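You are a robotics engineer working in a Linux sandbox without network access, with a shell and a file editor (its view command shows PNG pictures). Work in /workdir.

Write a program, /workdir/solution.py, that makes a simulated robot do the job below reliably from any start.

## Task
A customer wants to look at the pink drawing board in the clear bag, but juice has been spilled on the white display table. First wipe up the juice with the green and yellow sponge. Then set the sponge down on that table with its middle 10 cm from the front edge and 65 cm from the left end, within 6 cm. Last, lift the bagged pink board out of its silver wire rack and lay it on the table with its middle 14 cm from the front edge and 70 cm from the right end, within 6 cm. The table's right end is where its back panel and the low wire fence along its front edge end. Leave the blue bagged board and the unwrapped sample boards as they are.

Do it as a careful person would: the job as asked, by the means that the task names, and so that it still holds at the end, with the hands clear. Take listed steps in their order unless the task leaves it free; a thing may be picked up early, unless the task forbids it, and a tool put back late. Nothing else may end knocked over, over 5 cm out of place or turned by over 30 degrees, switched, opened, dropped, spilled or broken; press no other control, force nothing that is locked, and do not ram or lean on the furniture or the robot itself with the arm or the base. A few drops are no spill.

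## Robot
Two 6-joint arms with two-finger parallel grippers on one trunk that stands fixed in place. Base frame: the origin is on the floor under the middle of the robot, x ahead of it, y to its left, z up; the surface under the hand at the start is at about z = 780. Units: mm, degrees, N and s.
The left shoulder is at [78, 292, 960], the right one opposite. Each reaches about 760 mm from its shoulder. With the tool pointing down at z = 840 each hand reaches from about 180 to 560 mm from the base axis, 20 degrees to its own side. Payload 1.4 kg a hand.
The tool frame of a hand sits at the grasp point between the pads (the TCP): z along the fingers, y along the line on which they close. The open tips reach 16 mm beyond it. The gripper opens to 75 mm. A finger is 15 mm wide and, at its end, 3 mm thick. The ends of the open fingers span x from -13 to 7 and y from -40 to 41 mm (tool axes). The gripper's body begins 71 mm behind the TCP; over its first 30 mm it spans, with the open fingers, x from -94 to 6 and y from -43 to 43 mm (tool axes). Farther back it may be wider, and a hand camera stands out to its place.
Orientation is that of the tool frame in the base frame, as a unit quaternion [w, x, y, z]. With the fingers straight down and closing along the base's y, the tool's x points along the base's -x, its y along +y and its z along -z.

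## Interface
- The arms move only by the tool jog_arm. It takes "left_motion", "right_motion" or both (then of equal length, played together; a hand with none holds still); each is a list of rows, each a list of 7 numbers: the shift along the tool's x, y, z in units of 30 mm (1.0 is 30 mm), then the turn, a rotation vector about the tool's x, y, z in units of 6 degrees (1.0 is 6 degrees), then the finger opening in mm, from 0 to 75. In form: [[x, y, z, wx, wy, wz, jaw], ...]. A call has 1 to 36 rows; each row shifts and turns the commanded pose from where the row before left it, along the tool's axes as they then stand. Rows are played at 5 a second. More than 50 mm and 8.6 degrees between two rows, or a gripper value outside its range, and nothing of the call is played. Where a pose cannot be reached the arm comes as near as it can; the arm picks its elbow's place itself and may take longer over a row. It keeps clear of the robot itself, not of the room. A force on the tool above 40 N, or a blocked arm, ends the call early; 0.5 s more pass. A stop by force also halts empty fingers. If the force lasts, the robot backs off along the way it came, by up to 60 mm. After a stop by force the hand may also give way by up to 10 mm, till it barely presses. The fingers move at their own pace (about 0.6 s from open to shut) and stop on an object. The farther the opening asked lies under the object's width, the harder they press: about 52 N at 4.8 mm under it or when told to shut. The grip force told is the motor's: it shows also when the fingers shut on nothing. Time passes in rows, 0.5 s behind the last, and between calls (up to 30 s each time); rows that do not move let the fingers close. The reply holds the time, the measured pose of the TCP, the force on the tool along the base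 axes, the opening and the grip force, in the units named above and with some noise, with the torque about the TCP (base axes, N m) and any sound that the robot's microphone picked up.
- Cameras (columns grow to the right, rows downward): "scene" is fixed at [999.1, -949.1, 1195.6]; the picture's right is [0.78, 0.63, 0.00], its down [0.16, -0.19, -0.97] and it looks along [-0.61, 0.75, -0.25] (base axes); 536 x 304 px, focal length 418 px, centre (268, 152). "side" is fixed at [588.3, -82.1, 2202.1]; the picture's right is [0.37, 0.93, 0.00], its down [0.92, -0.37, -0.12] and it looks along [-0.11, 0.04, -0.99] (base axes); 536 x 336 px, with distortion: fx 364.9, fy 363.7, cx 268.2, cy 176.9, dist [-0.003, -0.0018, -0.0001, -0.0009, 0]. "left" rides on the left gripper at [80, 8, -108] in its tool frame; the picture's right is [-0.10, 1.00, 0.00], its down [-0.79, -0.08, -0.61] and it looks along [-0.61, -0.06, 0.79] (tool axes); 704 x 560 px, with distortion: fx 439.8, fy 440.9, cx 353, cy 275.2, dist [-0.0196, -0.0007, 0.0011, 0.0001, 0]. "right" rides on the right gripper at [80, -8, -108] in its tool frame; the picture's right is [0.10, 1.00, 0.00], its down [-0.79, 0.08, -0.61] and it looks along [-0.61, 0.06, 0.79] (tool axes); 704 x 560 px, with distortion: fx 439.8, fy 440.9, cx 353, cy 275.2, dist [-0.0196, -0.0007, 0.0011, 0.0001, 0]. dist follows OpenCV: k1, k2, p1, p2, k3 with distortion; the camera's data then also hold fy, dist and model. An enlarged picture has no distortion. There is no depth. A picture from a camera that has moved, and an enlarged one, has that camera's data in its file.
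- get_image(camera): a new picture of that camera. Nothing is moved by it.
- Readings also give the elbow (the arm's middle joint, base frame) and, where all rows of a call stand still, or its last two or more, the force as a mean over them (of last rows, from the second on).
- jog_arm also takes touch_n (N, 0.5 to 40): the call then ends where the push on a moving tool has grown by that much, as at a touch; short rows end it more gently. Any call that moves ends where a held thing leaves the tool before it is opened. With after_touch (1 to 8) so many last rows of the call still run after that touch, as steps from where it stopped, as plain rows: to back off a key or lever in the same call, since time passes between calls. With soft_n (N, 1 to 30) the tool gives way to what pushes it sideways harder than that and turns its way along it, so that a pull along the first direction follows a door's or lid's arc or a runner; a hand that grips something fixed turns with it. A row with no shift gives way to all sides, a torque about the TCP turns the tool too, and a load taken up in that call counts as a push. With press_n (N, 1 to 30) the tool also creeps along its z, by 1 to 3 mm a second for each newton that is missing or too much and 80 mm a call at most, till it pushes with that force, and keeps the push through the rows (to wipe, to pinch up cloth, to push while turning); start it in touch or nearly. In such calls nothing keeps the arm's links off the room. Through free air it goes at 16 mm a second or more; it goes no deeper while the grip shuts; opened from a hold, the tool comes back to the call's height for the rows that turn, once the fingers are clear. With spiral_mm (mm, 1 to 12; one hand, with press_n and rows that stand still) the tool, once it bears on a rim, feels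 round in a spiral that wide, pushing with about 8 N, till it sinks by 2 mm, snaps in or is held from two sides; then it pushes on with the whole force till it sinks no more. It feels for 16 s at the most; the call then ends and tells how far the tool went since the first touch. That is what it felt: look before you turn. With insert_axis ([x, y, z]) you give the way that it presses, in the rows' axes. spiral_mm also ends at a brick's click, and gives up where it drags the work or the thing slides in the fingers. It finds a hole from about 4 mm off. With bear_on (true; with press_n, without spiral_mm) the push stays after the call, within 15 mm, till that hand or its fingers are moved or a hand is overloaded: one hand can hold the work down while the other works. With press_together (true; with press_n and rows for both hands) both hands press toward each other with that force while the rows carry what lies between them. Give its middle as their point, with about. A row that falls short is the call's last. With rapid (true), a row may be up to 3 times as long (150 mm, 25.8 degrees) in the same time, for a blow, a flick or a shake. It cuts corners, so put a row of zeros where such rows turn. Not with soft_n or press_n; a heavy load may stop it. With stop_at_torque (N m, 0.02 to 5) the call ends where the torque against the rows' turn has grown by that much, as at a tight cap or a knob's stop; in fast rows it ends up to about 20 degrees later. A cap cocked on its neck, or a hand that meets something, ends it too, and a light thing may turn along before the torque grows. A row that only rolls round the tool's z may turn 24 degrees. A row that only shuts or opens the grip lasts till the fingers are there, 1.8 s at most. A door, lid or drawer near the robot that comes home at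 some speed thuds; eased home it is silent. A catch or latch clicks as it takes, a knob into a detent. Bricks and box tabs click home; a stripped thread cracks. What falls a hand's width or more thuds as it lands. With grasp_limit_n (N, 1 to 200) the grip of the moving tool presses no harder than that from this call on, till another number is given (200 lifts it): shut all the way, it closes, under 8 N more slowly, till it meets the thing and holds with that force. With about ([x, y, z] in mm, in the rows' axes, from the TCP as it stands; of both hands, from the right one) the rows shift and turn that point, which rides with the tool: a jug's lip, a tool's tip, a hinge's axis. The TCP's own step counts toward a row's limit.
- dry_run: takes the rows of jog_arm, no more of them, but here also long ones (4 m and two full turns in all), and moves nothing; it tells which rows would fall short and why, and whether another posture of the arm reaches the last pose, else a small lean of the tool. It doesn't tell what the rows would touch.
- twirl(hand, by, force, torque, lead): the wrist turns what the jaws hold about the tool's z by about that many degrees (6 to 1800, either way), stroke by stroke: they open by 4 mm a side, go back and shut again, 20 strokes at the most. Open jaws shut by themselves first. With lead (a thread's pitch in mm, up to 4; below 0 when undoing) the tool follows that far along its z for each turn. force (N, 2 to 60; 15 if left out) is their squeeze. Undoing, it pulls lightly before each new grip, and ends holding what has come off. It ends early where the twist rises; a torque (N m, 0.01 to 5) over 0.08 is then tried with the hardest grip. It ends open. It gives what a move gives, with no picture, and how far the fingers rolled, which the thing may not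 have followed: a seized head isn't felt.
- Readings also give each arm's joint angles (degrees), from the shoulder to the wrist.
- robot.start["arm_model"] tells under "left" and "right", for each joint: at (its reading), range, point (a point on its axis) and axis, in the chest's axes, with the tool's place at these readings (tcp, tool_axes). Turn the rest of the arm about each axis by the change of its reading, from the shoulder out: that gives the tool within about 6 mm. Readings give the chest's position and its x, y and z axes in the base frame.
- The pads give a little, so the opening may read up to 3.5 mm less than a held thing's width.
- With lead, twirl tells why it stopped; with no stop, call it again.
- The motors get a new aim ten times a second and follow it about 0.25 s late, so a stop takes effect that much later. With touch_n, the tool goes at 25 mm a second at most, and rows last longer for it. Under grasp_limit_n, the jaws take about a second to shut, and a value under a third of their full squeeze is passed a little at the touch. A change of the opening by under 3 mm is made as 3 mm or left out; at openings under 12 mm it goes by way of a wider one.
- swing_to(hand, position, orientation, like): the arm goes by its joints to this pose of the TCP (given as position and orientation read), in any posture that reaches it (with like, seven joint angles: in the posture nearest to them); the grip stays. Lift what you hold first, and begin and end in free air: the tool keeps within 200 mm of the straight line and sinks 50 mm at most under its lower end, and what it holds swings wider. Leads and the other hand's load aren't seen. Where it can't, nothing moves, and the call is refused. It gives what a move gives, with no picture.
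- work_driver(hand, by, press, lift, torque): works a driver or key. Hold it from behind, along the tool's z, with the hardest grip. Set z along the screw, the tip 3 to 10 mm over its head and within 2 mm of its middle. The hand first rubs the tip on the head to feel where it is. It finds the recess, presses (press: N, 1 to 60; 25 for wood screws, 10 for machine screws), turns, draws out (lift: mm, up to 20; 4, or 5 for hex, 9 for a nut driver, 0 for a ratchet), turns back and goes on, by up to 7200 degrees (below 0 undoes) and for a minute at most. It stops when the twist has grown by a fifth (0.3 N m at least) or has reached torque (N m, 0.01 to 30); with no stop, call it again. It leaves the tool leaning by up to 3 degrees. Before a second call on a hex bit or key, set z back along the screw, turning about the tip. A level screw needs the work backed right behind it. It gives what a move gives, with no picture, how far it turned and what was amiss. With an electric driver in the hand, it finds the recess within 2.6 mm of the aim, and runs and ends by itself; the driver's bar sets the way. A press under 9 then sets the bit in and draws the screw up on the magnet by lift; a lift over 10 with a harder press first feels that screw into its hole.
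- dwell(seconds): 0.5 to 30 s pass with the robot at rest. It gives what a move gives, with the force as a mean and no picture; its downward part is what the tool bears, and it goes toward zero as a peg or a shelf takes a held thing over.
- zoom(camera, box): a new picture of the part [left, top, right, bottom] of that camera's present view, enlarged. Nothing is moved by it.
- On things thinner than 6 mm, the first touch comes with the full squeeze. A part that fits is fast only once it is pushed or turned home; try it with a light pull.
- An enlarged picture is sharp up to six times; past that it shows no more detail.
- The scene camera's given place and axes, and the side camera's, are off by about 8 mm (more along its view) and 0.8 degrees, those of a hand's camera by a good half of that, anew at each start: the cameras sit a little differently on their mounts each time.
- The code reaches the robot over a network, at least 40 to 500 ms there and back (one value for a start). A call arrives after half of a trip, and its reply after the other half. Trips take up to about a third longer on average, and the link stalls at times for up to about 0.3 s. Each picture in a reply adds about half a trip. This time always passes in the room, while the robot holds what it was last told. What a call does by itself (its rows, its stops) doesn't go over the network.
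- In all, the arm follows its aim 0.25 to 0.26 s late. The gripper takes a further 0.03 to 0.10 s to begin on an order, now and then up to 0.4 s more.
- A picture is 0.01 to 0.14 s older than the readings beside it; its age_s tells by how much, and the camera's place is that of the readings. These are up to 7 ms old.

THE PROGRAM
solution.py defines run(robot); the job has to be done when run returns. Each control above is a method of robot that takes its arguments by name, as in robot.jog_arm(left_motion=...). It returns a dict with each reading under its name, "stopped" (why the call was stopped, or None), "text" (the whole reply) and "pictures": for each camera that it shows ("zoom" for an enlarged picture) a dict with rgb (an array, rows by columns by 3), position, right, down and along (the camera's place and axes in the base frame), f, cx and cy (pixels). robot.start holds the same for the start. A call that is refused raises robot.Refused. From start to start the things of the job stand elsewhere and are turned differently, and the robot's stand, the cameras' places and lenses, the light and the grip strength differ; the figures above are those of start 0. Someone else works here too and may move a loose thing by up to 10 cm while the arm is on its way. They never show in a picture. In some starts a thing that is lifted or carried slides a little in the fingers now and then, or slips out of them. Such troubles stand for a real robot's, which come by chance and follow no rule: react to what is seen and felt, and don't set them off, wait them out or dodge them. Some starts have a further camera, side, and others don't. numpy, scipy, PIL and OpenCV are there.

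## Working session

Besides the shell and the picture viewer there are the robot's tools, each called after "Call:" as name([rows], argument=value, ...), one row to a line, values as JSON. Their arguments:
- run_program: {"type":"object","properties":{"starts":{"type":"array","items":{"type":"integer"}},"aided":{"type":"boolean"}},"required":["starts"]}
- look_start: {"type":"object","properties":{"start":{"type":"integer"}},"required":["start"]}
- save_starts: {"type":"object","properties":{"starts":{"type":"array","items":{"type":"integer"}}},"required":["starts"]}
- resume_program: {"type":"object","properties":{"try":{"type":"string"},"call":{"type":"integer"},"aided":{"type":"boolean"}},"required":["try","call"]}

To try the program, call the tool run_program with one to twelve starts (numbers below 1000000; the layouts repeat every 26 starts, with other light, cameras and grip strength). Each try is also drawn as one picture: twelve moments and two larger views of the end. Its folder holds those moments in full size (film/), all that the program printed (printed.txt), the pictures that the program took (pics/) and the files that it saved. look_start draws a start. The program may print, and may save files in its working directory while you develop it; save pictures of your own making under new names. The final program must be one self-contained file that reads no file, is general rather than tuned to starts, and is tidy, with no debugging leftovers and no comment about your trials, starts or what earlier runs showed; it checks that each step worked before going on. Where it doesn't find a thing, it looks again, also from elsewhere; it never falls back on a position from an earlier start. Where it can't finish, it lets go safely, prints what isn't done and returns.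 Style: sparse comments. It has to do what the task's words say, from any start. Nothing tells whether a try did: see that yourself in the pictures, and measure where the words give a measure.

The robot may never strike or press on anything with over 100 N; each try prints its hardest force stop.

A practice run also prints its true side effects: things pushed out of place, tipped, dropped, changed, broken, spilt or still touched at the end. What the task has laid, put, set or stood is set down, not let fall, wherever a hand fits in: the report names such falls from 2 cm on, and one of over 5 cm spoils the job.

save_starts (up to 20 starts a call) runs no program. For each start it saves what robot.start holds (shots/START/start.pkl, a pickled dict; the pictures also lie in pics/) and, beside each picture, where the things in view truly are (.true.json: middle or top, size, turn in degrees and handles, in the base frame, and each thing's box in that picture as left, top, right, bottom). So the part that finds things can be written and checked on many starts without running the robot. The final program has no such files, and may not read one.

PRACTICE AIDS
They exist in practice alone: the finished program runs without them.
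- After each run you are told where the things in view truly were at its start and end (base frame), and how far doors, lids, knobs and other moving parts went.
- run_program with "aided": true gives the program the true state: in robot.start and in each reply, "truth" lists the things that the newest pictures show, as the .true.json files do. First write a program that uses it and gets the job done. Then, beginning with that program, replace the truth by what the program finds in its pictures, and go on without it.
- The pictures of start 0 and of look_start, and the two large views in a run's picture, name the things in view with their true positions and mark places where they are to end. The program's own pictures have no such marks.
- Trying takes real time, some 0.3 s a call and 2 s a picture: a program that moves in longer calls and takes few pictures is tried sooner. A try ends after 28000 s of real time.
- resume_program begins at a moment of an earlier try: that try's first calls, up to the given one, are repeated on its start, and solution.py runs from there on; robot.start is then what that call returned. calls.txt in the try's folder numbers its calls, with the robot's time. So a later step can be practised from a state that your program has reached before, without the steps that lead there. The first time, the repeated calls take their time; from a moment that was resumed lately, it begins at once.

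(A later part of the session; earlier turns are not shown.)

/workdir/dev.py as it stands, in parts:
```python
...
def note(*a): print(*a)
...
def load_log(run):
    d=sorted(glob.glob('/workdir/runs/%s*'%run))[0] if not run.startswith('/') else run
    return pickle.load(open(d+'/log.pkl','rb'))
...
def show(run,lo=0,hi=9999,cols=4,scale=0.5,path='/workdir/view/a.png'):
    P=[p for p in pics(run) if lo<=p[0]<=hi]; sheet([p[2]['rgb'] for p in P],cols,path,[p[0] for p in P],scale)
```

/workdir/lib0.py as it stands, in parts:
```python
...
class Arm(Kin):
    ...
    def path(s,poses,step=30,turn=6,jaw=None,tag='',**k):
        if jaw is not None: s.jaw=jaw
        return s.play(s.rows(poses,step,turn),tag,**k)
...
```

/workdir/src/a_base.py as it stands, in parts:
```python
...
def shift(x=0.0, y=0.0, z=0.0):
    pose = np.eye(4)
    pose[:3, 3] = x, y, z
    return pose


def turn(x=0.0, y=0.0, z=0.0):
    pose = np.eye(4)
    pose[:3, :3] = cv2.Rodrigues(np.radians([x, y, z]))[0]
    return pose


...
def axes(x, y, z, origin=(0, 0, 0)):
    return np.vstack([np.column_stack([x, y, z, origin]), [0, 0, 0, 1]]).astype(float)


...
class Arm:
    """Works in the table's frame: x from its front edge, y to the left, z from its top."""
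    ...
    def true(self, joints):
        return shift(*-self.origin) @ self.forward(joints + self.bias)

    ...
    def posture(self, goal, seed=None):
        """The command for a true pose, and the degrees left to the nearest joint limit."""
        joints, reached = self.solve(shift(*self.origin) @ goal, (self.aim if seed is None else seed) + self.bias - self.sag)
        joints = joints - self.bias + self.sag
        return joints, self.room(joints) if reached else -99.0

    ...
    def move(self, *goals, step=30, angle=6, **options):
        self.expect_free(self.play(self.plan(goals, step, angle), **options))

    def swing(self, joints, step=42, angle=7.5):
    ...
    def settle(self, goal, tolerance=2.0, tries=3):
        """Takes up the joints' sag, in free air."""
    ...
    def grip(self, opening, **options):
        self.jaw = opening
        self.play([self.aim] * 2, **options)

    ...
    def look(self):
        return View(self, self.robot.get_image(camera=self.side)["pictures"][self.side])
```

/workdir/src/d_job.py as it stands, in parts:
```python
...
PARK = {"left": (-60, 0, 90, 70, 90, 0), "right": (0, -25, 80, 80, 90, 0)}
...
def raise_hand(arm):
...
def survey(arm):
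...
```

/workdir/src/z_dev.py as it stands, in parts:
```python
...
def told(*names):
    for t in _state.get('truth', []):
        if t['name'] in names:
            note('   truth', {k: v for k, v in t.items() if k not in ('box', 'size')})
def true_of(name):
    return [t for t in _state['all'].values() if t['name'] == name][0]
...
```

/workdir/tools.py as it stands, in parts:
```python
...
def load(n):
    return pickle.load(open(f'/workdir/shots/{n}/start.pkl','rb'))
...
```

```bash
cd /workdir && cat src/d_job.py src/z_dev.py build.py dev.py exp/e5.py exp/e6.py
```

```text
# ---------------------------------------------------------------- the job

PARK = {"left": (-60, 0, 90, 70, 90, 0), "right": (0, -25, 80, 80, 90, 0)}
SURVEY = {
    "left": [(-60, 30, 50, 70, 90, -10), (-40, 20, 65, 75, 110, -10), (-35, 15, 85, 75, 75, -65),
             (50, 0, 100, 60, 115, -95), (25, 25, 75, 75, 100, 55), (10, 20, 85, 75, 100, -15),
             (0, -10, 90, 80, 90, 0)],
    "right": [(-25, 0, 55, 82, 90, 0), (25, -30, 75, 75, 75, -100), (45, 30, 60, 70, 110, -75),
              (55, 5, 95, 45, 110, -95), (45, -15, 85, 82, 90, 0), (55, 0, 85, 82, 90, 55),
              (45, 10, 100, 50, 75, 95), (20, 0, 75, 80, 65, 30)],
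}


def leaning(heading, lean):
    """The tool leaning outward from straight down, with its camera on the near side."""
    return turn(z=heading) @ turn(y=-lean) @ DOWN


def heading_of(pose):
    return np.degrees(np.arctan2(pose[1, 0], pose[0, 0]))


def raise_hand(arm):
    arm.jaw = OPEN
    place = shift(*arm.pose[:3, 3])
    if place[2, 3] < 170:
        arm.move(shift(40, 0, 60) @ place @ leaning(0, 15), shift(20, 0, 240) @ place @ leaning(0, 35))
    arm.swing(np.r_[arm.joints[0], PARK[arm.side][1:]])
    arm.swing(PARK[arm.side])


def survey(arm):
    views = []
    for joints in SURVEY[arm.side]:
        arm.swing(joints)
        views.append(arm.look())
    if not calibrate(arm, views):
        raise Trouble("the table's front edge was not found")
    return views


import pickle, traceback, time as _time
np.set_printoptions(precision=1, suppress=True, linewidth=250)
_dbg = open('dbg.txt', 'w'); _log = []; _state = {'n': 0}
def note(*a):
    print('[%d]' % _state['n'], *a, file=_dbg, flush=True)
def keep(tag, *a):
    _log.append((tag, *a))
def told(*names):
    for t in _state.get('truth', []):
        if t['name'] in names:
            note('   truth', {k: v for k, v in t.items() if k not in ('box', 'size')})
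def true_of(name):
    return [t for t in _state['all'].values() if t['name'] == name][0]
class Recorder:
    def __init__(s, robot):
        s._r = robot; s.start = robot.start; s.Refused = robot.Refused
        _state['all'] = {t['name']: t for t in robot.start.get('truth', [])}
        _log.append(('start', robot.start))
    def __getattr__(s, name):
        def call(**k):
            r = getattr(s._r, name)(**k); _state['n'] += 1
            if r.get('pictures') and 'truth' in r:
                _state['truth'] = r['truth']; _state['all'].update({t['name']: t for t in r['truth']})
            extra = [l for l in r['text'].split('\n') if name == 'jog_arm' and not l.startswith(('left_', 'right_', 'clock', 'chest')) and 'joints allow' not in l]
            if extra: note('   text', extra)
            _log.append((name, k, r, _state['n']))
            return r
        return call
_run = run
def run(robot):
    try:
        _run(Recorder(robot))
    except Exception:
        note(traceback.format_exc()); print(traceback.format_exc()[-600:])
    finally:
        note('cpu', _time.process_time())
        pickle.dump(_log, open('log.pkl', 'wb'))
import sys, dev
if len(sys.argv)>1 and sys.argv[1]=='final': s=dev.source(True)
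else: s=dev.source()+''.join(open(f).read() for f in sys.argv[1:])+open('/workdir/src/z_dev.py').read()
compile(s,'solution.py','exec'); open('/workdir/solution.py','w').write(s); print(len(s.splitlines()),'lines')
import sys, pickle, glob, re, time, numpy as np
np.set_printoptions(precision=1,suppress=True,linewidth=220)
def source(final=False):
    s=''.join(open(f).read() for f in sorted(glob.glob('/workdir/src/[a-y]_*.py')))
    if final: s=''.join(l for l in s.splitlines(True) if '#DBG' not in l)
    return s
def note(*a): print(*a)
exec(compile(source(),'src','exec'))
class Fake:
    def __init__(s,start): s.start=start
def things(r): return {x['name']:x for x in r['truth']}
def survey007():
    for run in sorted(glob.glob('/workdir/runs/007*')):
        try: L=pickle.load(open(run+'/log.pkl','rb'))
        except Exception as e: continue
        if L[-1][0]!='start': continue
        st=L[-1][2]
        arms={s:Arm(Fake(st),s) for s in('left','right')}; V=[]
        for i in range(22):
            tag,cam,r,last=L[i]; arms[cam].read(last); V.append(View(arms[cam],r['pictures'][cam]))
        yield run[-7:],things(st),arms,V
def topview(v,x0,x1,y0,y1,z=0,res=1.,marks=100):
    import cv2
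    xs,ys=np.arange(x1,x0,-res),np.arange(y1,y0,-res); im,ok=v.sample(v.rgb,grid(xs,ys,z))
    if marks:
        for x in range(int(np.ceil(x0/marks))*marks,int(x1),marks):
            r=int((x1-x)/res); cv2.putText(im,str(x),(0,r),0,0.4,(255,0,0),1)
            for y in range(int(np.ceil(y0/marks))*marks,int(y1),marks):
                c=int((y1-y)/res); cv2.drawMarker(im,(c,r),(255,0,0),cv2.MARKER_CROSS,5); cv2.putText(im,str(y),(c-10,12),0,0.4,(255,0,0),1)
    return im
from tools import sheet
def load_log(run):
    d=sorted(glob.glob('/workdir/runs/%s*'%run))[0] if not run.startswith('/') else run
    return pickle.load(open(d+'/log.pkl','rb'))
def pics(run):
    return [(e[3],e[1]['camera'],list(e[2]['pictures'].values())[0],e[2]) for e in load_log(run) if e[0] in('get_image','zoom')]
def show(run,lo=0,hi=9999,cols=4,scale=0.5,path='/workdir/view/a.png'):
    P=[p for p in pics(run) if lo<=p[0]<=hi]; sheet([p[2]['rgb'] for p in P],cols,path,[p[0] for p in P],scale)

def run(robot):
    left, right = Arm(robot, 'left'), Arm(robot, 'right')
    raise_hand(right)
    left.swing(PARK['left'])
    rv = survey(right)
    note('right end', table_end(rv[0], -1, (400, 740)))
    right.swing(SURVEY['right'][4])
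    right.swing(PARK['right'])
    lv = survey(left)
    end = table_end(lv[0], 1, (45, 200)); note('left end', end)
    spill = find_spill(lv[-1]); c = spill.mean(0); note('spill', c, np.ptp(spill, axis=0))
    pose, width, height = find_sponge(lv[-1])
    told('sponge')
    def grasp(pose):
        best = []
        for lean in (20,):
            for flip in (0, 180):
                g = shift(*pose[:2, 3], 25) @ leaning(heading_of(pose) + flip, lean)
                q, room = left.posture(g, np.array([0, 45, 65, 70, 90, 0.])); q2, r2 = left.posture(g @ shift(z=-100), q)
                note('cand', lean, flip, q, room, r2)
                best.append((min(room, r2, 10) - abs(q[5]) / 100, g, q2))
        return max(best, key=lambda b: b[0])[1:]
    g, q = grasp(pose)
    left.swing(q)
    pose, width, height = find_sponge(left.look()); g, q = grasp(pose)
    left.move(g @ shift(z=-45)); left.settle(g @ shift(z=-45))
    find_sponge(left.look())
    left.move(g, step=15)
    left.look()
    left.grip(0, grasp_limit_n=20); left.grip(0); left.look(); told('sponge')
    left.move(shift(z=50) @ g); left.look(); told('sponge')
    h = heading_of(shift() @ np.diag([1, 1, 1, 1])) 
    W = lambda x, y, z: shift(x, y, z) @ leaning(-10, 20)
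    left.move(W(c[0], c[1] + 90, 75))
    left.move(W(c[0], c[1] + 90, 35), step=15)
    for z in (30, 25, 20, 15, 10, 5):
        left.move(W(c[0], c[1] + 90, z)); left.grip(0)
    left.look(); told('sponge')
    right.swing(SURVEY['right'][4])
    for k in range(3):
        left.move(W(c[0], c[1] - 70, 5), step=15)
        left.look(); told('sponge')
        left.move(W(c[0], c[1] - 70, 60)); left.move(W(c[0], c[1] + 200, 80))
        v = right.look(); wet, clear = juice(v, c[0] + np.arange(-90, 90, 2.), c[1] + np.arange(-130, 100, 2.)); note('wet', wet.sum() * 4, clear.mean())
        if k < 2:
            left.move(W(c[0], c[1] + 90, 40)); left.move(W(c[0], c[1] + 90, 5), step=15)
    G = lambda z: shift(100, end - 650, z) @ leaning(10, 20)
    left.move(G(70)); left.move(G(22), step=10); left.grip(OPEN); left.move(G(120)); left.look(); told('sponge')

FACE_UP=axes([0,-1,0],[-1,0,0],[0,0,-1])
def hold(b,u=0,v=118): return shift(u,v,0)@turn(z=-b)@axes([1,0,0],[0,0,1],[0,-1,0])
def lay(cx,cy,phi,th): return shift(cx,cy,0)@turn(z=phi)@shift(145)@turn(y=th)@shift(-145,0,18)@FACE_UP
def run(robot):
    left, right = Arm(robot, 'left'), Arm(robot, 'right')
    raise_hand(right)
    left.swing(PARK['left'])
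    right.swing((45,-15,85,82,90,0))
    right.origin=np.array([395,0,780.])
    q,room=right.posture(lay(140,0,0,40)@hold(10),np.array([45,30,100,-30,90,-90.])); right.swing(q)
    for b,phi,cx,cy in [(0,0,140,0),(10,0,140,0),(20,0,140,0),(30,0,140,0),(10,0,105,40),(10,8,105,20),(20,8,105,20),(30,8,105,20),(10,0,110,80),(20,0,110,80),(30,0,110,80)]:
      for dx,dy in [(0,-50),(0,50),(50,-50)]:
        right.origin=np.array([395+dx,dy,780.]); ths=list(range(40,-1,-2))
        poses=[right.forward(right.aim)]+[shift(*right.origin)@lay(cx,cy,phi,th)@hold(b) for th in ths]
        rows=[(difference(a,c)/[30,30,30,6,6,6]).tolist()+[75.] for a,c in zip(poses,poses[1:])]
        r=robot.dry_run(right_motion=rows); note(b,phi,cx,cy,dx,dy,r['text'].replace('\n',' | ')[:420])
```

View /workdir/start0/pics/000_scene.png

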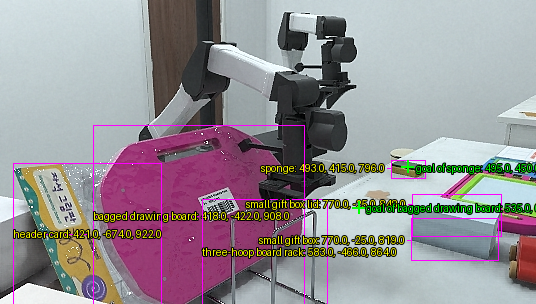

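View /workdir/start0/pics/000_side.png

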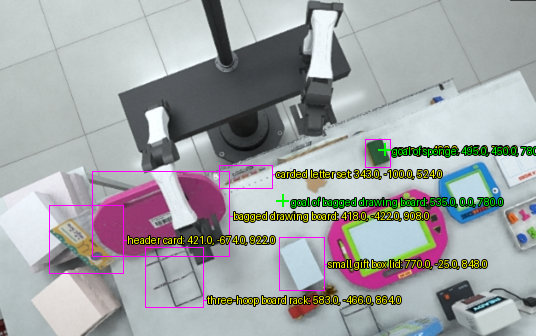

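```bash
cd /workdir && ls runs exp shots view && cat tools.py && cat /tmp/r2.py; python - <<'E'
import pickle,json,glob
s=pickle.load(open('shots/0/start.pkl','rb'))
print(s.keys())
for f in glob.glob('shots/0/pics/*scene*.true.json'):
    d=json.load(open(f)); 
    for t in (d if isinstance(d,list) else d.get('things',d)): print(t)
E
```

```text
exp:
e1.py
e2.py
e3.py
e4.py
e5.py
e6.py

runs:
003_start9
004_start0
005_start0
006_start0
007_start0
007_start1
007_start14
007_start20
007_start3
007_start4
008_start0
009_start0
010_start0

shots:
0
1
10
11
12
14
15
16
17
18
19
2
20
21
23
24
25
26
27
3
32
4
5
7
8
9

view:
a.png
import pickle, json, glob, os, numpy as np, cv2
from PIL import Image, ImageDraw
def load(n):
    return pickle.load(open(f'/workdir/shots/{n}/start.pkl','rb'))
def truth(n):
    out={}
    for f in glob.glob(f'/workdir/shots/{n}/pics/*.true.json'):
        for t in json.load(open(f))['things']:
            out.setdefault(t['name'],t)
    return out
def starts():
    return sorted(int(os.path.basename(d)) for d in glob.glob('/workdir/shots/*') if os.path.exists(d+'/start.pkl'))
def sheet(ims,cols,path,labels=None,scale=1):
    h=max(i.shape[0] for i in ims); w=max(i.shape[1] for i in ims)
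    rows=(len(ims)+cols-1)//cols
    S=np.zeros((rows*h,cols*w,3),np.uint8)
    for k,i in enumerate(ims):
        i=np.ascontiguousarray(i).copy()
        if labels: cv2.putText(i,str(labels[k]),(4,22),0,0.7,(255,0,0),2)
        S[k//cols*h:k//cols*h+i.shape[0],k%cols*w:k%cols*w+i.shape[1]]=i
    if scale!=1: S=cv2.resize(S,None,fx=scale,fy=scale,interpolation=cv2.INTER_AREA if scale<1 else cv2.INTER_CUBIC)
    Image.fromarray(S).save(path)
def project(p,P):
    P=np.asarray(P,float); d=P-p['position']
    z=d@p['along']; x=d@p['right']/z; y=d@p['down']/z
    if 'dist' in p and p['dist'] is not None:
        k1,k2,p1,p2,k3=p['dist']; r=x*x+y*y; g=1+k1*r+k2*r*r+k3*r**3
        x,y=x*g+2*p1*x*y+p2*(r+2*x*x), y*g+p1*(r+2*y*y)+2*p2*x*y
    return np.stack([p['cx']+p['f']*x,p['cy']+p.get('fy',p['f'])*y],-1),z
def ortho(p,x0,x1,y0,y1,z=780,res=1.5,grid=100):
    xs=np.arange(x1,x0,-res); ys=np.arange(y1,y0,-res)
    X,Y=np.meshgrid(xs,ys,indexing='ij')
    uv,d=project(p,np.stack([X,Y,np.full_like(X,z)],-1))
    uv[d<=0]=-10
    im=cv2.remap(p['rgb'],uv[...,0].astype('f4'),uv[...,1].astype('f4'),cv2.INTER_CUBIC)
    if grid:
        for x in range(int(np.ceil(x0/grid))*grid,int(x1),grid):
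            r=int((x1-x)/res); cv2.putText(im,str(x),(0,r),0,0.4,(255,0,0),1)
            for y in range(int(np.ceil(y0/grid))*grid,int(y1),grid):
                c=int((y1-y)/res); cv2.drawMarker(im,(c,r),(255,0,0),cv2.MARKER_CROSS,5)
        for y in range(int(np.ceil(y0/grid))*grid,int(y1),grid):
            cv2.putText(im,str(y),(int((y1-y)/res)-10,12),0,0.4,(255,0,0),1)
    return im
def ray(p,uv):
    uv=np.asarray(uv,float)
    K=np.array([[p['f'],0,p['cx']],[0,p.get('fy',p['f']),p['cy']],[0,0,1]])
    n=cv2.undistortPoints(uv.reshape(-1,1,2),K,np.array(p.get('dist',np.zeros(5)),float)).reshape(-1,2)
    d=n[:,:1]*p['right']+n[:,1:]*p['down']+p['along']
    return d.reshape(uv.shape[:-1]+(3,))
def planeview(p,o,ex,ey,x0,x1,y0,y1,res=1.0,grid=50):
    xs=np.arange(x0,x1,res); ys=np.arange(y1,y0,-res)
    X,Y=np.meshgrid(xs,ys)
    uv,d=project(p,np.array(o)+X[...,None]*np.array(ex)+Y[...,None]*np.array(ey)); uv[d<=0]=-10
    im=cv2.remap(p['rgb'],uv[...,0].astype('f4'),uv[...,1].astype('f4'),cv2.INTER_CUBIC)
    for x in range(int(np.ceil(x0/grid))*grid,int(x1),grid):
        cv2.putText(im,str(x),(int((x-x0)/res)-10,12),0,0.4,(255,0,0),1)
        for y in range(int(np.ceil(y0/grid))*grid,int(y1),grid):
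            cv2.drawMarker(im,(int((x-x0)/res),int((y1-y)/res)),(0,0,255),cv2.MARKER_CROSS,5)
            if x<x0+grid: cv2.putText(im,str(y),(0,int((y1-y)/res)),0,0.4,(255,0,0),1)
    return im
import sys; sys.path.insert(0,'/workdir'); sys.path.insert(0,'/tmp')
from r import *
H=hold(0,-8)
for lift,mids in [(190,[]),(190,[(20,-5,75,55,105,10)]),(160,[(15,-5,80,52,105,20)]),(150,[(10,-10,85,52,105,60),(40,0,90,35,120,-20)])]:
    print('lift',lift,mids)
    for dx,dy in[(0,-50),(0,50),(50,-50),(50,50)]:
        arm.origin=np.array([395+dx,dy,780.]); B=shift(23,-422,128)@racked(38); g=B@H
        q3,r3=arm.posture(shift(*(g[:3,3]+[30,30,lift]))@racked(45)@hold(0,0,0),np.array([-20,0,100,40,90,85.]))
        q5,r5=arm.posture(shift(z=90)@lay(95,30,0,25)@H,np.array([45,30,100,-30,90,-90.]))
        Q=[q3]+[np.array(m,float) for m in mids]+[q5]; worst={}
        for a,b in zip(Q,Q[1:]):
            for q in np.linspace(a,b,30):
                for k,v in clear(arm.true(q)@inverse(H),dx,dy).items(): worst[k]=min(worst.get(k,999),v)
        print('  ',dx,dy,round(r3),{k:int(v) for k,v in worst.items() if v<110})
    print('   centres',[ (arm.true(q)@inverse(H))[:3,3].round().tolist() for a,b in zip(Q,Q[1:]) for q in np.linspace(a,b,3)])
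dict_keys(['stopped', 'text', 'clock', 'left_position', 'left_orientation', 'left_ft_force', 'left_moment', 'left_width', 'left_gripper_force', 'left_joint angles', 'left_elbow', 'right_position', 'right_orientation', 'right_ft_force', 'right_moment', 'right_width', 'right_gripper_force', 'right_joint angles', 'right_elbow', 'chest position', 'chest axes', 'pictures', 'arm_model'])
{'name': 'sponge', 'centre': [493.0, 415.0, 796.0], 'corners': [[539.0, 443.0, 783.0], [450.0, 447.0, 783.0], [447.0, 387.0, 783.0], [536.0, 383.0, 809.0]], 'top_z': 812.0, 'box': [391, 160, 425, 178]}
{'name': 'display table front', 'top': [535.0, 400.0, 780.0], 'size': [1120.0, 250.0], 'yaw': -90.0}
{'name': 'bagged drawing board', 'centre': [418.0, -422.0, 908.0], 'size': [458.0, 291.0, 36.0], 'yaw': -90.0, 'tilt': 128, 'foot_top_z': [782.0, 1033.0], 'box': [93, 125, 304, 304]}
{'name': 'three-hoop board rack', 'centre': [583.0, -466.0, 864.0], 'size': [115.0, 341.0, 169.0], 'yaw': -90.0, 'tilt': 0, 'foot_top_z': [780.0, 949.0], 'box': [202, 199, 327, 304]}
{'name': 'header card', 'centre': [421.0, -674.0, 922.0], 'moves': 'turns', 'axis': [-0.62, 0.0, 0.79], 'pivot': [424.0, -640.0, 905.0], 'now': 14.2, 'shut_open': [0.0, 90.0], 'box': [13, 163, 161, 304]}
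{'name': 'small gift box lid', 'centre': [770.0, -25.0, 848.0], 'size': [100.0, 160.0, 25.0], 'yaw': -86.0, 'tilt': 0, 'foot_top_z': [835.0, 860.0], 'box': [412, 194, 501, 236]}
{'name': 'small gift box', 'centre': [770.0, -25.0, 819.0], 'size': [96.0, 156.0, 79.0], 'yaw': -86.0, 'tilt': 0, 'foot_top_z': [780.0, 859.0], 'box': [411, 218, 498, 260]}
{'name': 'carded letter set', 'centre': [406.0, -108.0, 524.0], 'size': [240.0, 340.0, 12.0], 'yaw': -90.0, 'tilt': 79, 'foot_top_z': [356.0, 692.0]}
{'name': 'carded letter set', 'centre': [393.0, -104.0, 524.0], 'size': [240.0, 340.0, 12.0], 'yaw': -90.0, 'tilt': 79, 'foot_top_z': [356.0, 692.0]}
{'name': 'carded letter set', 'centre': [381.0, -100.0, 524.0], 'size': [240.0, 340.0, 12.0], 'yaw': -90.0, 'tilt': 79, 'foot_top_z': [356.0, 692.0]}
{'name': 'carded letter set', 'centre': [368.0, -108.0, 524.0], 'size': [240.0, 340.0, 12.0], 'yaw': -90.0, 'tilt': 79, 'foot_top_z': [356.0, 692.0]}
{'name': 'carded blue doodle pad', 'centre': [480.0, -528.0, 527.0], 'size': [260.0, 345.0, 21.0], 'yaw': -126.0, 'tilt': 79, 'foot_top_z': [356.0, 699.0]}
{'name': 'carded letter set', 'centre': [356.0, -104.0, 524.0], 'size': [240.0, 340.0, 12.0], 'yaw': -90.0, 'tilt': 79, 'foot_top_z': [356.0, 692.0]}
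{'name': 'carded blue doodle pad', 'centre': [411.0, -514.0, 527.0], 'size': [260.0, 345.0, 21.0], 'yaw': -126.0, 'tilt': 79, 'foot_top_z': [356.0, 698.0]}
{'name': 'carded letter set', 'centre': [343.0, -100.0, 524.0], 'size': [240.0, 340.0, 12.0], 'yaw': -90.0, 'tilt': 79, 'foot_top_z': [356.0, 692.0]}
```

```bash
cd /workdir && cat /tmp/r.py; ls runs/009_start0 runs/009_start0/film; cat runs/009_start0/printed.txt | head; python - <<'E'
import sys; sys.path.insert(0,'/workdir')
from dev import *
L=load_log('006')
for e in L:
    try:
        r=[x for x in e if isinstance(x,dict) and 'truth' in x]
        if r:
            for t in r[0]['truth']:
                if t['name'] in('bagged drawing board','header card'): print(t)
    except Exception as ex: print(ex)
E
```

```text
import sys; sys.path.insert(0,'/workdir')
from dev import *
st=pickle.load(open('shots/0/start.pkl','rb')); arm=Arm(Fake(st),'right')
FACE_UP=axes([0,-1,0],[-1,0,0],[0,0,-1])
def hold(b,u=0,v=118): return shift(u,v,0)@turn(z=-b)@axes([1,0,0],[0,0,1],[0,-1,0])
def lay(cx,cy,phi,th): return shift(cx,cy,0)@turn(z=phi)@shift(145)@turn(y=th)@shift(-145,0,18)@FACE_UP
def racked(lean,head=0): return turn(z=head)@turn(y=-lean)@axes([0,1,0],[0,0,1],[1,0,0])
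OUT=[(115,145),(190,95),(215,50),(225,-10),(218,-75),(200,-115),(165,-145)]
pts=np.vstack([slab(OUT,36),[[u,v,18*s] for u in(-110,-55,0,55,110) for v in(-145,) for s in(1,-1)]])
hdr=np.array([[-218-104*np.cos(a),v,-104*np.sin(a)] for a in np.radians([0,45,90]) for v in(-135,0,135)])
boxes={'table':([0,-700,-50],[800,1100,0]),'gift':([293,-85,0],[455,35,80]),'sample':([285,100,0],[560,560,36]),'hoop1':([20,-523,0],[26,-408,100]),'hoop2':([165,-523,0],[171,-408,170]),'hoop3':([257,-523,0],[263,-408,145]),'fence':([3,-700,0],[12,-190,45]),'stack':([-100,-1000,0],[330,-700,200])}
def clear(B,dx,dy):
    out={}
    for nm,P in(('b',pts),('h',hdr)):
        P=apply(B,P)
        for k,(lo,hi) in boxes.items(): out[nm+k]=np.linalg.norm(np.maximum(np.maximum(lo-P,P-hi),0),axis=1).min()
        P=P+[395+dx,dy,780]; out[nm+'chest']=np.linalg.norm(np.maximum(np.maximum([-140,-380,880]-P,P-[140,380,1000]),0),axis=1).min()
    return out
if __name__=='__main__':
  for b in (0,5,10):
    for dx,dy in[(0,-50),(0,0),(0,50),(50,-50),(50,0),(50,50)]:
        arm.origin=np.array([395+dx,dy,780.]); B=shift(23,-422,128)@racked(38); g=B@hold(b)
        q0,r0=arm.posture(g@shift(z=-90),np.array([-20,0,100,40,90,85.])); q1,r1=arm.posture(g,q0); q2,r2=arm.posture(shift(10,0,60)@g,q1)
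        q3,r3=arm.posture(shift(*(g[:3,3]+[30,30,190]))@racked(48)@hold(b,0,0),q2)
        print(b,dx,dy,'pre',q0,round(r0),'g',q1,round(r1),'high',q3,round(r3))
  for dx,dy in[(0,-50),(0,50),(50,-50)]:
    arm.origin=np.array([395+dx,dy,780.]); print(arm.posture(shift(z=100)@lay(95,30,0,25)@hold(5),np.array([45,30,100,-30,90,-90.])))
  arm.origin=np.array([0,0,0.]); print(arm.posture(shift(430,-200,1200)@leaning(0,55),np.array([20,0,80,40,90,0.])))
runs/009_start0:
calls.txt
dbg.txt
film
film.png
log.pkl
pics
printed.txt
solution.py

runs/009_start0/film:
00_0s.png
01_15s.png
02_23s.png
03_35s.png
04_50s.png
05_66s.png
06_72s.png
07_82s.png
08_93s.png
09_103s.png
10_110s.png
11_116s.png
{'name': 'bagged drawing board', 'centre': [418.0, -422.0, 908.0], 'size': [458.0, 291.0, 36.0], 'yaw': -90.0, 'tilt': 128, 'foot_top_z': [782.0, 1033.0]}
{'name': 'header card', 'centre': [421.0, -674.0, 922.0], 'moves': 'turns', 'axis': [-0.62, 0.0, 0.79], 'pivot': [424.0, -640.0, 905.0], 'now': 14.2, 'shut_open': [0.0, 90.0]}
{'name': 'bagged drawing board', 'centre': [418.0, -422.0, 908.0], 'size': [458.0, 291.0, 36.0], 'yaw': -90.0, 'tilt': 128, 'foot_top_z': [782.0, 1034.0]}
{'name': 'header card', 'centre': [421.0, -674.0, 922.0], 'moves': 'turns', 'axis': [-0.62, 0.0, 0.79], 'pivot': [423.0, -640.0, 905.0], 'now': 14.7, 'shut_open': [0.0, 90.0]}
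{'name': 'bagged drawing board', 'centre': [403.0, -417.0, 933.0], 'size': [458.0, 291.0, 36.0], 'yaw': -91.0, 'tilt': 122, 'foot_top_z': [792.0, 1073.0]}
{'name': 'header card', 'centre': [404.0, -669.0, 938.0], 'moves': 'turns', 'axis': [-0.53, -0.02, 0.85], 'pivot': [405.0, -635.0, 922.0], 'now': 14.6, 'shut_open': [0.0, 90.0]}
{'name': 'bagged drawing board', 'centre': [443.0, -393.0, 1147.0], 'size': [458.0, 291.0, 36.0], 'yaw': -91.0, 'tilt': 136, 'foot_top_z': [1033.0, 1261.0]}
{'name': 'header card', 'centre': [424.0, -642.0, 1146.0], 'moves': 'turns', 'axis': [-0.72, 0.02, 0.69], 'pivot': [445.0, -611.0, 1146.0], 'now': -24.5, 'shut_open': [0.0, 90.0]}
{'name': 'bagged drawing board', 'centre': [504.0, -186.0, 1145.0], 'size': [458.0, 291.0, 36.0], 'yaw': -86.0, 'tilt': 135, 'foot_top_z': [1014.0, 1275.0]}
{'name': 'header card', 'centre': [502.0, -433.0, 1157.0], 'moves': 'turns', 'axis': [-0.72, 0.01, 0.7], 'pivot': [524.0, -402.0, 1159.0], 'now': -33.5, 'shut_open': [0.0, 90.0]}
{'name': 'bagged drawing board', 'centre': [504.0, -186.0, 1145.0], 'size': [458.0, 291.0, 36.0], 'yaw': -86.0, 'tilt': 135, 'foot_top_z': [1014.0, 1275.0]}
{'name': 'header card', 'centre': [502.0, -433.0, 1157.0], 'moves': 'turns', 'axis': [-0.72, 0.01, 0.7], 'pivot': [524.0, -402.0, 1159.0], 'now': -33.7, 'shut_open': [0.0, 90.0]}
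{'name': 'bagged drawing board', 'centre': [504.0, -186.0, 1145.0], 'size': [458.0, 291.0, 36.0], 'yaw': -86.0, 'tilt': 135, 'foot_top_z': [1014.0, 1275.0]}
{'name': 'header card', 'centre': [502.0, -433.0, 1157.0], 'moves': 'turns', 'axis': [-0.72, 0.01, 0.7], 'pivot': [524.0, -402.0, 1159.0], 'now': -33.8, 'shut_open': [0.0, 90.0]}
{'name': 'bagged drawing board', 'centre': [505.0, -202.0, 1112.0], 'size': [458.0, 291.0, 36.0], 'yaw': -2.0, 'tilt': 90, 'foot_top_z': [847.0, 1378.0]}
{'name': 'header card', 'centre': [667.0, -233.0, 1289.0], 'moves': 'turns', 'axis': [-0.71, 0.02, 0.7], 'pivot': [663.0, -205.0, 1263.0], 'now': -51.9, 'shut_open': [0.0, 90.0]}
{'name': 'bagged drawing board', 'centre': [524.0, -196.0, 1116.0], 'size': [458.0, 291.0, 36.0], 'yaw': 3.0, 'tilt': 89, 'foot_top_z': [844.0, 1387.0]}
{'name': 'header card', 'centre': [644.0, -214.0, 1324.0], 'moves': 'turns', 'axis': [-0.85, -0.01, 0.53], 'pivot': [644.0, -187.0, 1298.0], 'now': -52.2, 'shut_open': [0.0, 90.0]}
{'name': 'bagged drawing board', 'centre': [547.0, -198.0, 1158.0], 'size': [458.0, 291.0, 36.0], 'yaw': 7.0, 'tilt': 89, 'foot_top_z': [905.0, 1412.0]}
{'name': 'header card', 'centre': [581.0, -224.0, 1374.0], 'moves': 'turns', 'axis': [-0.98, 0.0, 0.2], 'pivot': [595.0, -189.0, 1371.0], 'now': -90.0, 'shut_open': [0.0, 90.0]}
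{'name': 'bagged drawing board', 'centre': [547.0, -198.0, 1158.0], 'size': [458.0, 291.0, 36.0], 'yaw': 7.0, 'tilt': 89, 'foot_top_z': [905.0, 1412.0]}
{'name': 'header card', 'centre': [581.0, -224.0, 1374.0], 'moves': 'turns', 'axis': [-0.98, 0.0, 0.2], 'pivot': [595.0, -189.0, 1371.0], 'now': -90.0, 'shut_open': [0.0, 90.0]}
{'name': 'bagged drawing board', 'centre': [547.0, -198.0, 1158.0], 'size': [458.0, 291.0, 36.0], 'yaw': 7.0, 'tilt': 89, 'foot_top_z': [904.0, 1412.0]}
{'name': 'header card', 'centre': [581.0, -224.0, 1374.0], 'moves': 'turns', 'axis': [-0.98, 0.0, 0.2], 'pivot': [595.0, -189.0, 1371.0], 'now': -90.0, 'shut_open': [0.0, 90.0]}
{'name': 'bagged drawing board', 'centre': [520.0, -198.0, 1115.0], 'size': [458.0, 291.0, 36.0], 'yaw': 2.0, 'tilt': 89, 'foot_top_z': [845.0, 1386.0]}
{'name': 'header card', 'centre': [644.0, -226.0, 1296.0], 'moves': 'turns', 'axis': [-0.8, 0.01, 0.6], 'pivot': [656.0, -191.0, 1286.0], 'now': -90.0, 'shut_open': [0.0, 90.0]}
{'name': 'bagged drawing board', 'centre': [520.0, -198.0, 1116.0], 'size': [458.0, 291.0, 36.0], 'yaw': 2.0, 'tilt': 89, 'foot_top_z': [845.0, 1387.0]}
{'name': 'header card', 'centre': [644.0, -226.0, 1296.0], 'moves': 'turns', 'axis': [-0.8, 0.01, 0.6], 'pivot': [656.0, -191.0, 1287.0], 'now': -90.0, 'shut_open': [0.0, 90.0]}
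{'name': 'bagged drawing board', 'centre': [520.0, -198.0, 1117.0], 'size': [458.0, 291.0, 36.0], 'yaw': 2.0, 'tilt': 89, 'foot_top_z': [846.0, 1388.0]}
{'name': 'header card', 'centre': [644.0, -226.0, 1298.0], 'moves': 'turns', 'axis': [-0.8, 0.01, 0.6], 'pivot': [655.0, -191.0, 1288.0], 'now': -90.0, 'shut_open': [0.0, 90.0]}
```

```bash
cd /workdir && cat > exp/e7.py <<'E'

FACE_UP=axes([0,-1,0],[-1,0,0],[0,0,-1])
def hold(b,u=0,v=118): return shift(u,v,0)@turn(z=-b)@axes([1,0,0],[0,0,1],[0,-1,0])
def lay(cx,cy,phi,th): return shift(cx,cy,0)@turn(z=phi)@shift(145)@turn(y=th)@shift(-145,0,18)@FACE_UP
def racked(lean,head=0): return turn(z=head)@turn(y=-lean)@axes([0,1,0],[0,0,1],[1,0,0])
def run(robot):
    left, right = Arm(robot, 'left'), Arm(robot, 'right')
    raise_hand(right)
    left.swing(PARK['left'])
    rv = survey(right)
    right.swing(PARK['right'])
    lv = survey(left)
    left.swing(PARK['left'])
    front = 395 if right.origin[0] < 420 else 445
    for q in [(15,10,50,82,90,70),(20,-35,95,82,90,20),(0,-25,80,80,90,0)]:
        right.swing(q); right.look()
    t = true_of('bagged drawing board')
    B = shift(*(np.array(t['centre']) - [front, 0, 780])) @ racked(t['tilt'] - 90, t['yaw'] + 90)
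    H = hold(0, -8); g = B @ H
    q, room = right.posture(g @ shift(z=-130), np.array([-20,0,100,40,90,85.])); note(q, room)
    right.swing(q); right.look()
    right.move(g @ shift(z=-70)); right.settle(g @ shift(z=-70)); right.look()
    right.move(g, step=12); right.look()
    right.grip(0); right.look(); told('bagged drawing board')
    right.sag = np.zeros(6)
    right.move(shift(10,0,60) @ g, step=12); right.look(); told('bagged drawing board')
    right.move(shift(*(g[:3,3]+[30,30,190]))@racked(45)@hold(0,0,0), step=20); right.look(); told('bagged drawing board')
    right.swing((20,-5,75,55,105,10), step=25, angle=5); right.look(); told('bagged drawing board')
    q, room = right.posture(shift(z=90)@lay(95,30,0,25)@H, np.array([45,30,100,-30,90,-90.])); note(q, room)
    right.swing(q, step=25, angle=5); right.look(); told('bagged drawing board','header card')
    for q in [(0,-10,90,80,90,0),(-10,-20,90,80,120,0),(-10,-10,70,80,125,60)]:
        left.swing(q); left.look()
    left.swing(PARK['left'])
    right.settle(shift(z=60)@lay(95,30,0,25)@H); right.look(); told('bagged drawing board','header card')
    for z in (40,20,10,0):
        right.move(shift(z=z)@lay(95,30,0,25)@H, step=8); right.look(); told('bagged drawing board')
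    for th in (20,15):
        right.move(lay(95,30,0,th)@H, step=8); right.look(); told('bagged drawing board')
E
python build.py exp/e7.py
```

```text
609 lines
```

Call:
run_program(starts=[0], aided=true)

```text
start 0: the program ran to its end; ended at 102 s after 80 calls; force stops 0; side effects: board front is still touched; sponge was laid on the spill, not wiped over it; picture: runs/011_start0/film.png
truly, at the start (base frame, mm): sponge middle [493.0, 415.0, 796.0]; display table front top [535.0, 400.0, 780.0], turned -90.0 degrees; bagged drawing board middle [418.0, -422.0, 908.0], turned -90.0 degrees; three-hoop board rack middle [583.0, -466.0, 864.0], turned -90.0 degrees; header card middle [421.0, -674.0, 922.0], turned to 14.2 degrees (shut 0.0, open 90.0); small gift box lid middle [770.0, -25.0, 848.0], turned -86.0 degrees; small gift box middle [770.0, -25.0, 819.0], turned -86.0 degrees; carded letter set middle [406.0, -108.0, 524.0], turned -90.0 degrees; carded letter set middle [393.0, -104.0, 524.0], turned -90.0 degrees; carded letter set middle [381.0, -100.0, 524.0], turned -90.0 degrees; carded letter set middle [368.0, -108.0, 524.0], turned -90.0 degrees; carded blue doodle pad middle [480.0, -528.0, 527.0], turned -126.0 degrees; carded letter set middle [356.0, -104.0, 524.0], turned -90.0 degrees; carded blue doodle pad middle [411.0, -514.0, 527.0], turned -126.0 degrees; carded letter set middle [343.0, -100.0, 524.0], turned -90.0 degrees
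truly, at the end (base frame, mm): sponge middle [493.0, 415.0, 796.0]; display table front top [535.0, 400.0, 780.0], turned -90.0 degrees; bagged drawing board middle [510.0, 20.0, 837.0], turned 89.0 degrees; header card middle [504.0, 273.0, 827.0], turned to 11.5 degrees (shut 0.0, open 90.0); leaf picture middle [374.0, 210.0, 534.0], turned -90.0 degrees; leaf picture middle [405.0, 215.0, 534.0], turned -90.0 degrees; leaf picture middle [359.0, 215.0, 534.0], turned -90.0 degrees; leaf picture middle [390.0, 220.0, 534.0], turned -90.0 degrees; leaf picture middle [343.0, 220.0, 534.0], turned -90.0 degrees; small gift box lid middle [770.0, -25.0, 848.0], turned -86.0 degrees; carded letter set middle [393.0, -104.0, 524.0], turned -90.0 degrees; carded letter set middle [406.0, -108.0, 524.0], turned -90.0 degrees; carded letter set middle [343.0, -100.0, 524.0], turned -90.0 degrees; small gift box middle [770.0, -25.0, 819.0], turned -86.0 degrees; magnet pen middle [810.0, 143.0, 805.0], turned 0.0 degrees
truly, parts that move: header card turns from 0 (shut) to 90 (open) degrees: 14.2 at the start, -23.8 to 38.8 on the way, 11.5 at the end; eraser slider slides from 0 (shut) to 250 (open) mm: 0 at the start, 0 to 0 on the way, 0 at the end
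```

```bash
cd /workdir && sed -n '/left calibrated/,$p' runs/011_start0/dbg.txt | cut -c1-230; python -c "
from dev import *
show('011',30,999,cols=5,scale=0.5)"
```

```text
[35] left calibrated cost 26.7 [  1.2   0.5  -0.3   0.2   4.   -2.4  -5.9   3.3   5.2  -0.3  -0.   -0.1 393.8   0.   10.4] tips [-0.9 -0.4  0.  -1.8] [(16, 0.6), (23, 1.1), (27, 2.0), (19, 0.8), (16, 1.6), (19, 1.0), (21, 0.8)]
[36] left play 9 {} p [-185.1  566.2  264.4] err [ 0.5 -2.6 -2.5 -0.  -0.3  0.3] q [-59.4  -0.5  90.1  70.1  90.2   0.2] F [ 1.4 -0.2  0.9] w 75.0 
[37] right play 9 {} p [  27.7 -158.6  418.2] err [-1.2 -2.5 -1.8 -0.2 -0.  -0.2] q [14.6  9.1 51.2 81.5 89.7 69.5] F [ 0.9 -0.3  2.2] w 75.0 
[39] right play 8 {} p [-178.6 -224.2  360.3] err [-2.5  1.  -1.  -0.3 -0.3  0.5] q [ 19.5 -34.8  94.5  81.9  89.5  20.1] F [ 1.6 -1.5  1.2] w 75.0 
[41] right play 3 {} p [-119.2 -297.9  407.9] err [ 3.8 -1.2 -1.   0.   0.5  0.4] q [ -0.6 -25.4  80.4  80.5  89.6   0. ] F [-0.5  0.7 -5.1] w 75.0 
[42] [-59.9 -18.3 100.5  76.3  58.4  35.6] 11.74633330303304
[43] right play 13 {} p [-129.5 -430.1  324. ] err [-0.1  0.5 -0.3  0.1 -0.4 -0.5] q [-59.6 -18.4 100.4  76.1  58.8  35.6] F [ 0.1 -0.2  1.4] w 75.0 
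[45] right play 3 {} p [ -93.1 -429.   279.1] err [ 1.   1.6 -2.6 -0.7  0.  -0.4] q [-51.8 -18.  111.6  60.1  61.2  44. ] F [-0.9 -1.1  2.9] w 75.0 
[46] right play 1 {} p [ -92.8 -430.3  275.8] err [-0.3 -0.3  0.2 -0.1  0.1 -0.1] q [-51.8 -17.5 111.8  59.9  61.5  44.1] F [-0.7 -0.8  2.2] w 75.0 
[48] right play 6 {} p [ -49.  -429.9  221.4] err [ 0.1  0.8  0.1 -0.1  0.1 -0.1] q [-43.9 -12.1 120.7  42.   65.2  51.9] F [ 0.2 -3.9  2.8] w 75.0 
[50] right play 2 {} p [ -48.8 -429.8  220.8] err [ 0.2  0.6  0.6 -0.   0.   0.1] q [-43.8 -12.1 120.8  41.9  65.4  52.2] F [-0.8 -1.5  2.4] w 35.4 
[51]    truth {'name': 'bagged drawing board', 'centre': [418.0, -422.0, 908.0], 'yaw': -90.0, 'tilt': 129, 'foot_top_z': [783.0, 1033.0]}
[52] right play 6 {} p [ -53.3 -428.7  260. ] err [  1.3 -23.7   8.1   5.2   0.4   1. ] q [-42.7  -9.9 107.7  57.2  68.7  52.3] F [-2.8  2.5 -8.7] w 35.4 
[53]    truth {'name': 'bagged drawing board', 'centre': [402.0, -419.0, 939.0], 'yaw': -91.0, 'tilt': 123, 'foot_top_z': [803.0, 1075.0]}
[54] right play 7 {} p [ -31.7 -404.2  382.8] err [ -4.2 -28.4  11.4   6.4  -0.7   1.3] q [-36.8  -7.1  79.3  74.9  69.2  60.3] F [-3.3  2.1 -9. ] w 35.4 
[55]    truth {'name': 'bagged drawing board', 'centre': [432.0, -396.0, 1069.0], 'yaw': -92.0, 'tilt': 129, 'foot_top_z': [942.0, 1195.0]}
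[56] right play 20 {} p [  15.5 -203.   377.5] err [39.5 -3.2  4.2  0.4  8.9 -1.7] q [ 19.8  -4.2  77.   61.2 103.5  10.3] F [ 0.6 -0.4 -2.3] w 35.4 
[57]    truth {'name': 'bagged drawing board', 'centre': [485.0, -204.0, 1065.0], 'yaw': 4.0, 'tilt': 89, 'foot_top_z': [798.0, 1333.0]}
[57] [ 62.9  26.4  94.8  15.  144.5 -51.1] 33.49058048258871
[58] right play 19 {} p [  0.7  41.2 188.6] err [-3.2 29.7  4.4 -6.3 -2.4 -2.7] q [ 63.   27.2  95.7  18.4 138.6 -49.8] F [-0.9  0.  -0.6] w 35.4 
[59]    truth {'name': 'bagged drawing board', 'centre': [503.0, 31.0, 904.0], 'yaw': 93.0, 'tilt': 31, 'foot_top_z': [807.0, 1001.0]}
[59]    truth {'name': 'header card', 'centre': [470.0, 278.0, 884.0], 'moves': 'turns', 'axis': [-0.86, -0.03, 0.51], 'pivot': [493.0, 249.0, 891.0], 'now': 28.7, 'shut_open': [0.0, 90.0]}
[60] left play 9 {} p [-86.9 307.1 298. ] err [ 0.5 -1.2  2.5  0.3  0.6  0.1] q [ 0.1 -9.6 90.2 80.  89.8  0. ] F [ 0.8  0.5 -0.2] w 75.0 
[62] left play 5 {} p [-139.3  422.9  361.1] err [-2.  -4.1  1.4  0.7 -0.1  0.4] q [ -9.6 -19.6  90.1  79.7 119.5   0. ] F [ 2.  -1.9  2.3] w 75.0 
[64] left play 10 {} p [-62.9 416.2 424.3] err [ 1.6 -1.1 -1.1  0.3  0.4  0.5] q [ -9.7  -9.9  69.8  80.2 124.7  59.7] F [-2.6 -1.6 -5.8] w 75.0 
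[66] left play 7 {} p [-184.8  566.9  266.4] err [-0.9 -2.4 -4.1 -0.1 -0.7  0. ] q [-59.4  -0.6  89.8  70.1  90.3   0.5] F [ 1.4 -0.3  3.7] w 75.0 
[67] right play 3 {} p [  9.3  36.7 187.3] err [ 1.3  0.2  0.1 -0.1  0.5 -0.4] q [ 62.9  28.9  98.2   9.6 144.8 -51.1] F [-0.5 -2.4 -2.5] w 35.4 
[68]    truth {'name': 'bagged drawing board', 'centre': [516.0, 22.0, 913.0], 'yaw': 90.0, 'tilt': 25, 'foot_top_z': [832.0, 995.0]}
[68]    truth {'name': 'header card', 'centre': [497.0, 267.0, 889.0], 'moves': 'turns', 'axis': [-0.91, 0.01, 0.42], 'pivot': [520.0, 240.0, 904.0], 'now': 38.8, 'shut_open': [0.0, 90.0]}
[69] right play 3 {} p [ 10.2  38.2 169.3] err [-0.2 -2.   0.1  0.2  0.4  0.1] q [ 62.9  30.9  99.8   5.5 144.9 -51. ] F [-0.1  1.  -3.1] w 35.4 
[70]    truth {'name': 'bagged drawing board', 'centre': [517.0, 25.0, 895.0], 'yaw': 90.0, 'tilt': 25, 'foot_top_z': [816.0, 975.0]}
[71] right play 3 {} p [ 10.2  38.4 148.7] err [-0.4 -1.5  0.4  0.2  0.4 -0. ] q [ 62.9  33.2 101.4   1.7 144.9 -51. ] F [-0.9  0.5 -1.7] w 35.4 
[72]    truth {'name': 'bagged drawing board', 'centre': [517.0, 25.0, 875.0], 'yaw': 90.0, 'tilt': 25, 'foot_top_z': [796.0, 955.0]}
[73] right play 2 {} p [ 10.2  38.3 139.2] err [-0.3 -2.   0.1  0.2  0.4 -0. ] q [ 62.9  34.3 102.1  -0.1 144.9 -51. ] F [-0.7  0.  -1.5] w 35.4 
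[74]    truth {'name': 'bagged drawing board', 'centre': [517.0, 25.0, 866.0], 'yaw': 90.0, 'tilt': 25, 'foot_top_z': [786.0, 945.0]}
[75] right play 2 {} p [ 10.   37.9 129.8] err [ 0.1 -2.4 -0.3  0.4  0.2  0.3] q [ 62.9  35.3 103.2  -2.7 144.9 -51.1] F [-0.9 -0.2 -2.2] w 35.4 
[76]    truth {'name': 'bagged drawing board', 'centre': [517.0, 25.0, 857.0], 'yaw': 90.0, 'tilt': 24, 'foot_top_z': [780.0, 934.0]}
[77] right play 3 {} p [  2.1  36.9 108.3] err [ 1.1 -2.4  2.5  0.7  0.3  0.4] q [ 64.5  39.2 108.4 -17.7 149.4 -55.3] F [-0.2 -0.2 -1.3] w 35.4 
[78]    truth {'name': 'bagged drawing board', 'centre': [516.0, 23.0, 845.0], 'yaw': 90.0, 'tilt': 19, 'foot_top_z': [780.0, 911.0]}
[79] right play 3 {} p [-7.4 35.6 88.4] err [ 2.4 -3.4  1.1  0.9  1.1  0.5] q [ 66.2  44.6 111.4 -32.4 154.2 -60.2] F [-1.3  0.9  0. ] w 35.4 
[80]    truth {'name': 'bagged drawing board', 'centre': [510.0, 20.0, 837.0], 'yaw': 89.0, 'tilt': 14, 'foot_top_z': [784.0, 890.0]}
[80] cpu 2.775628541
```

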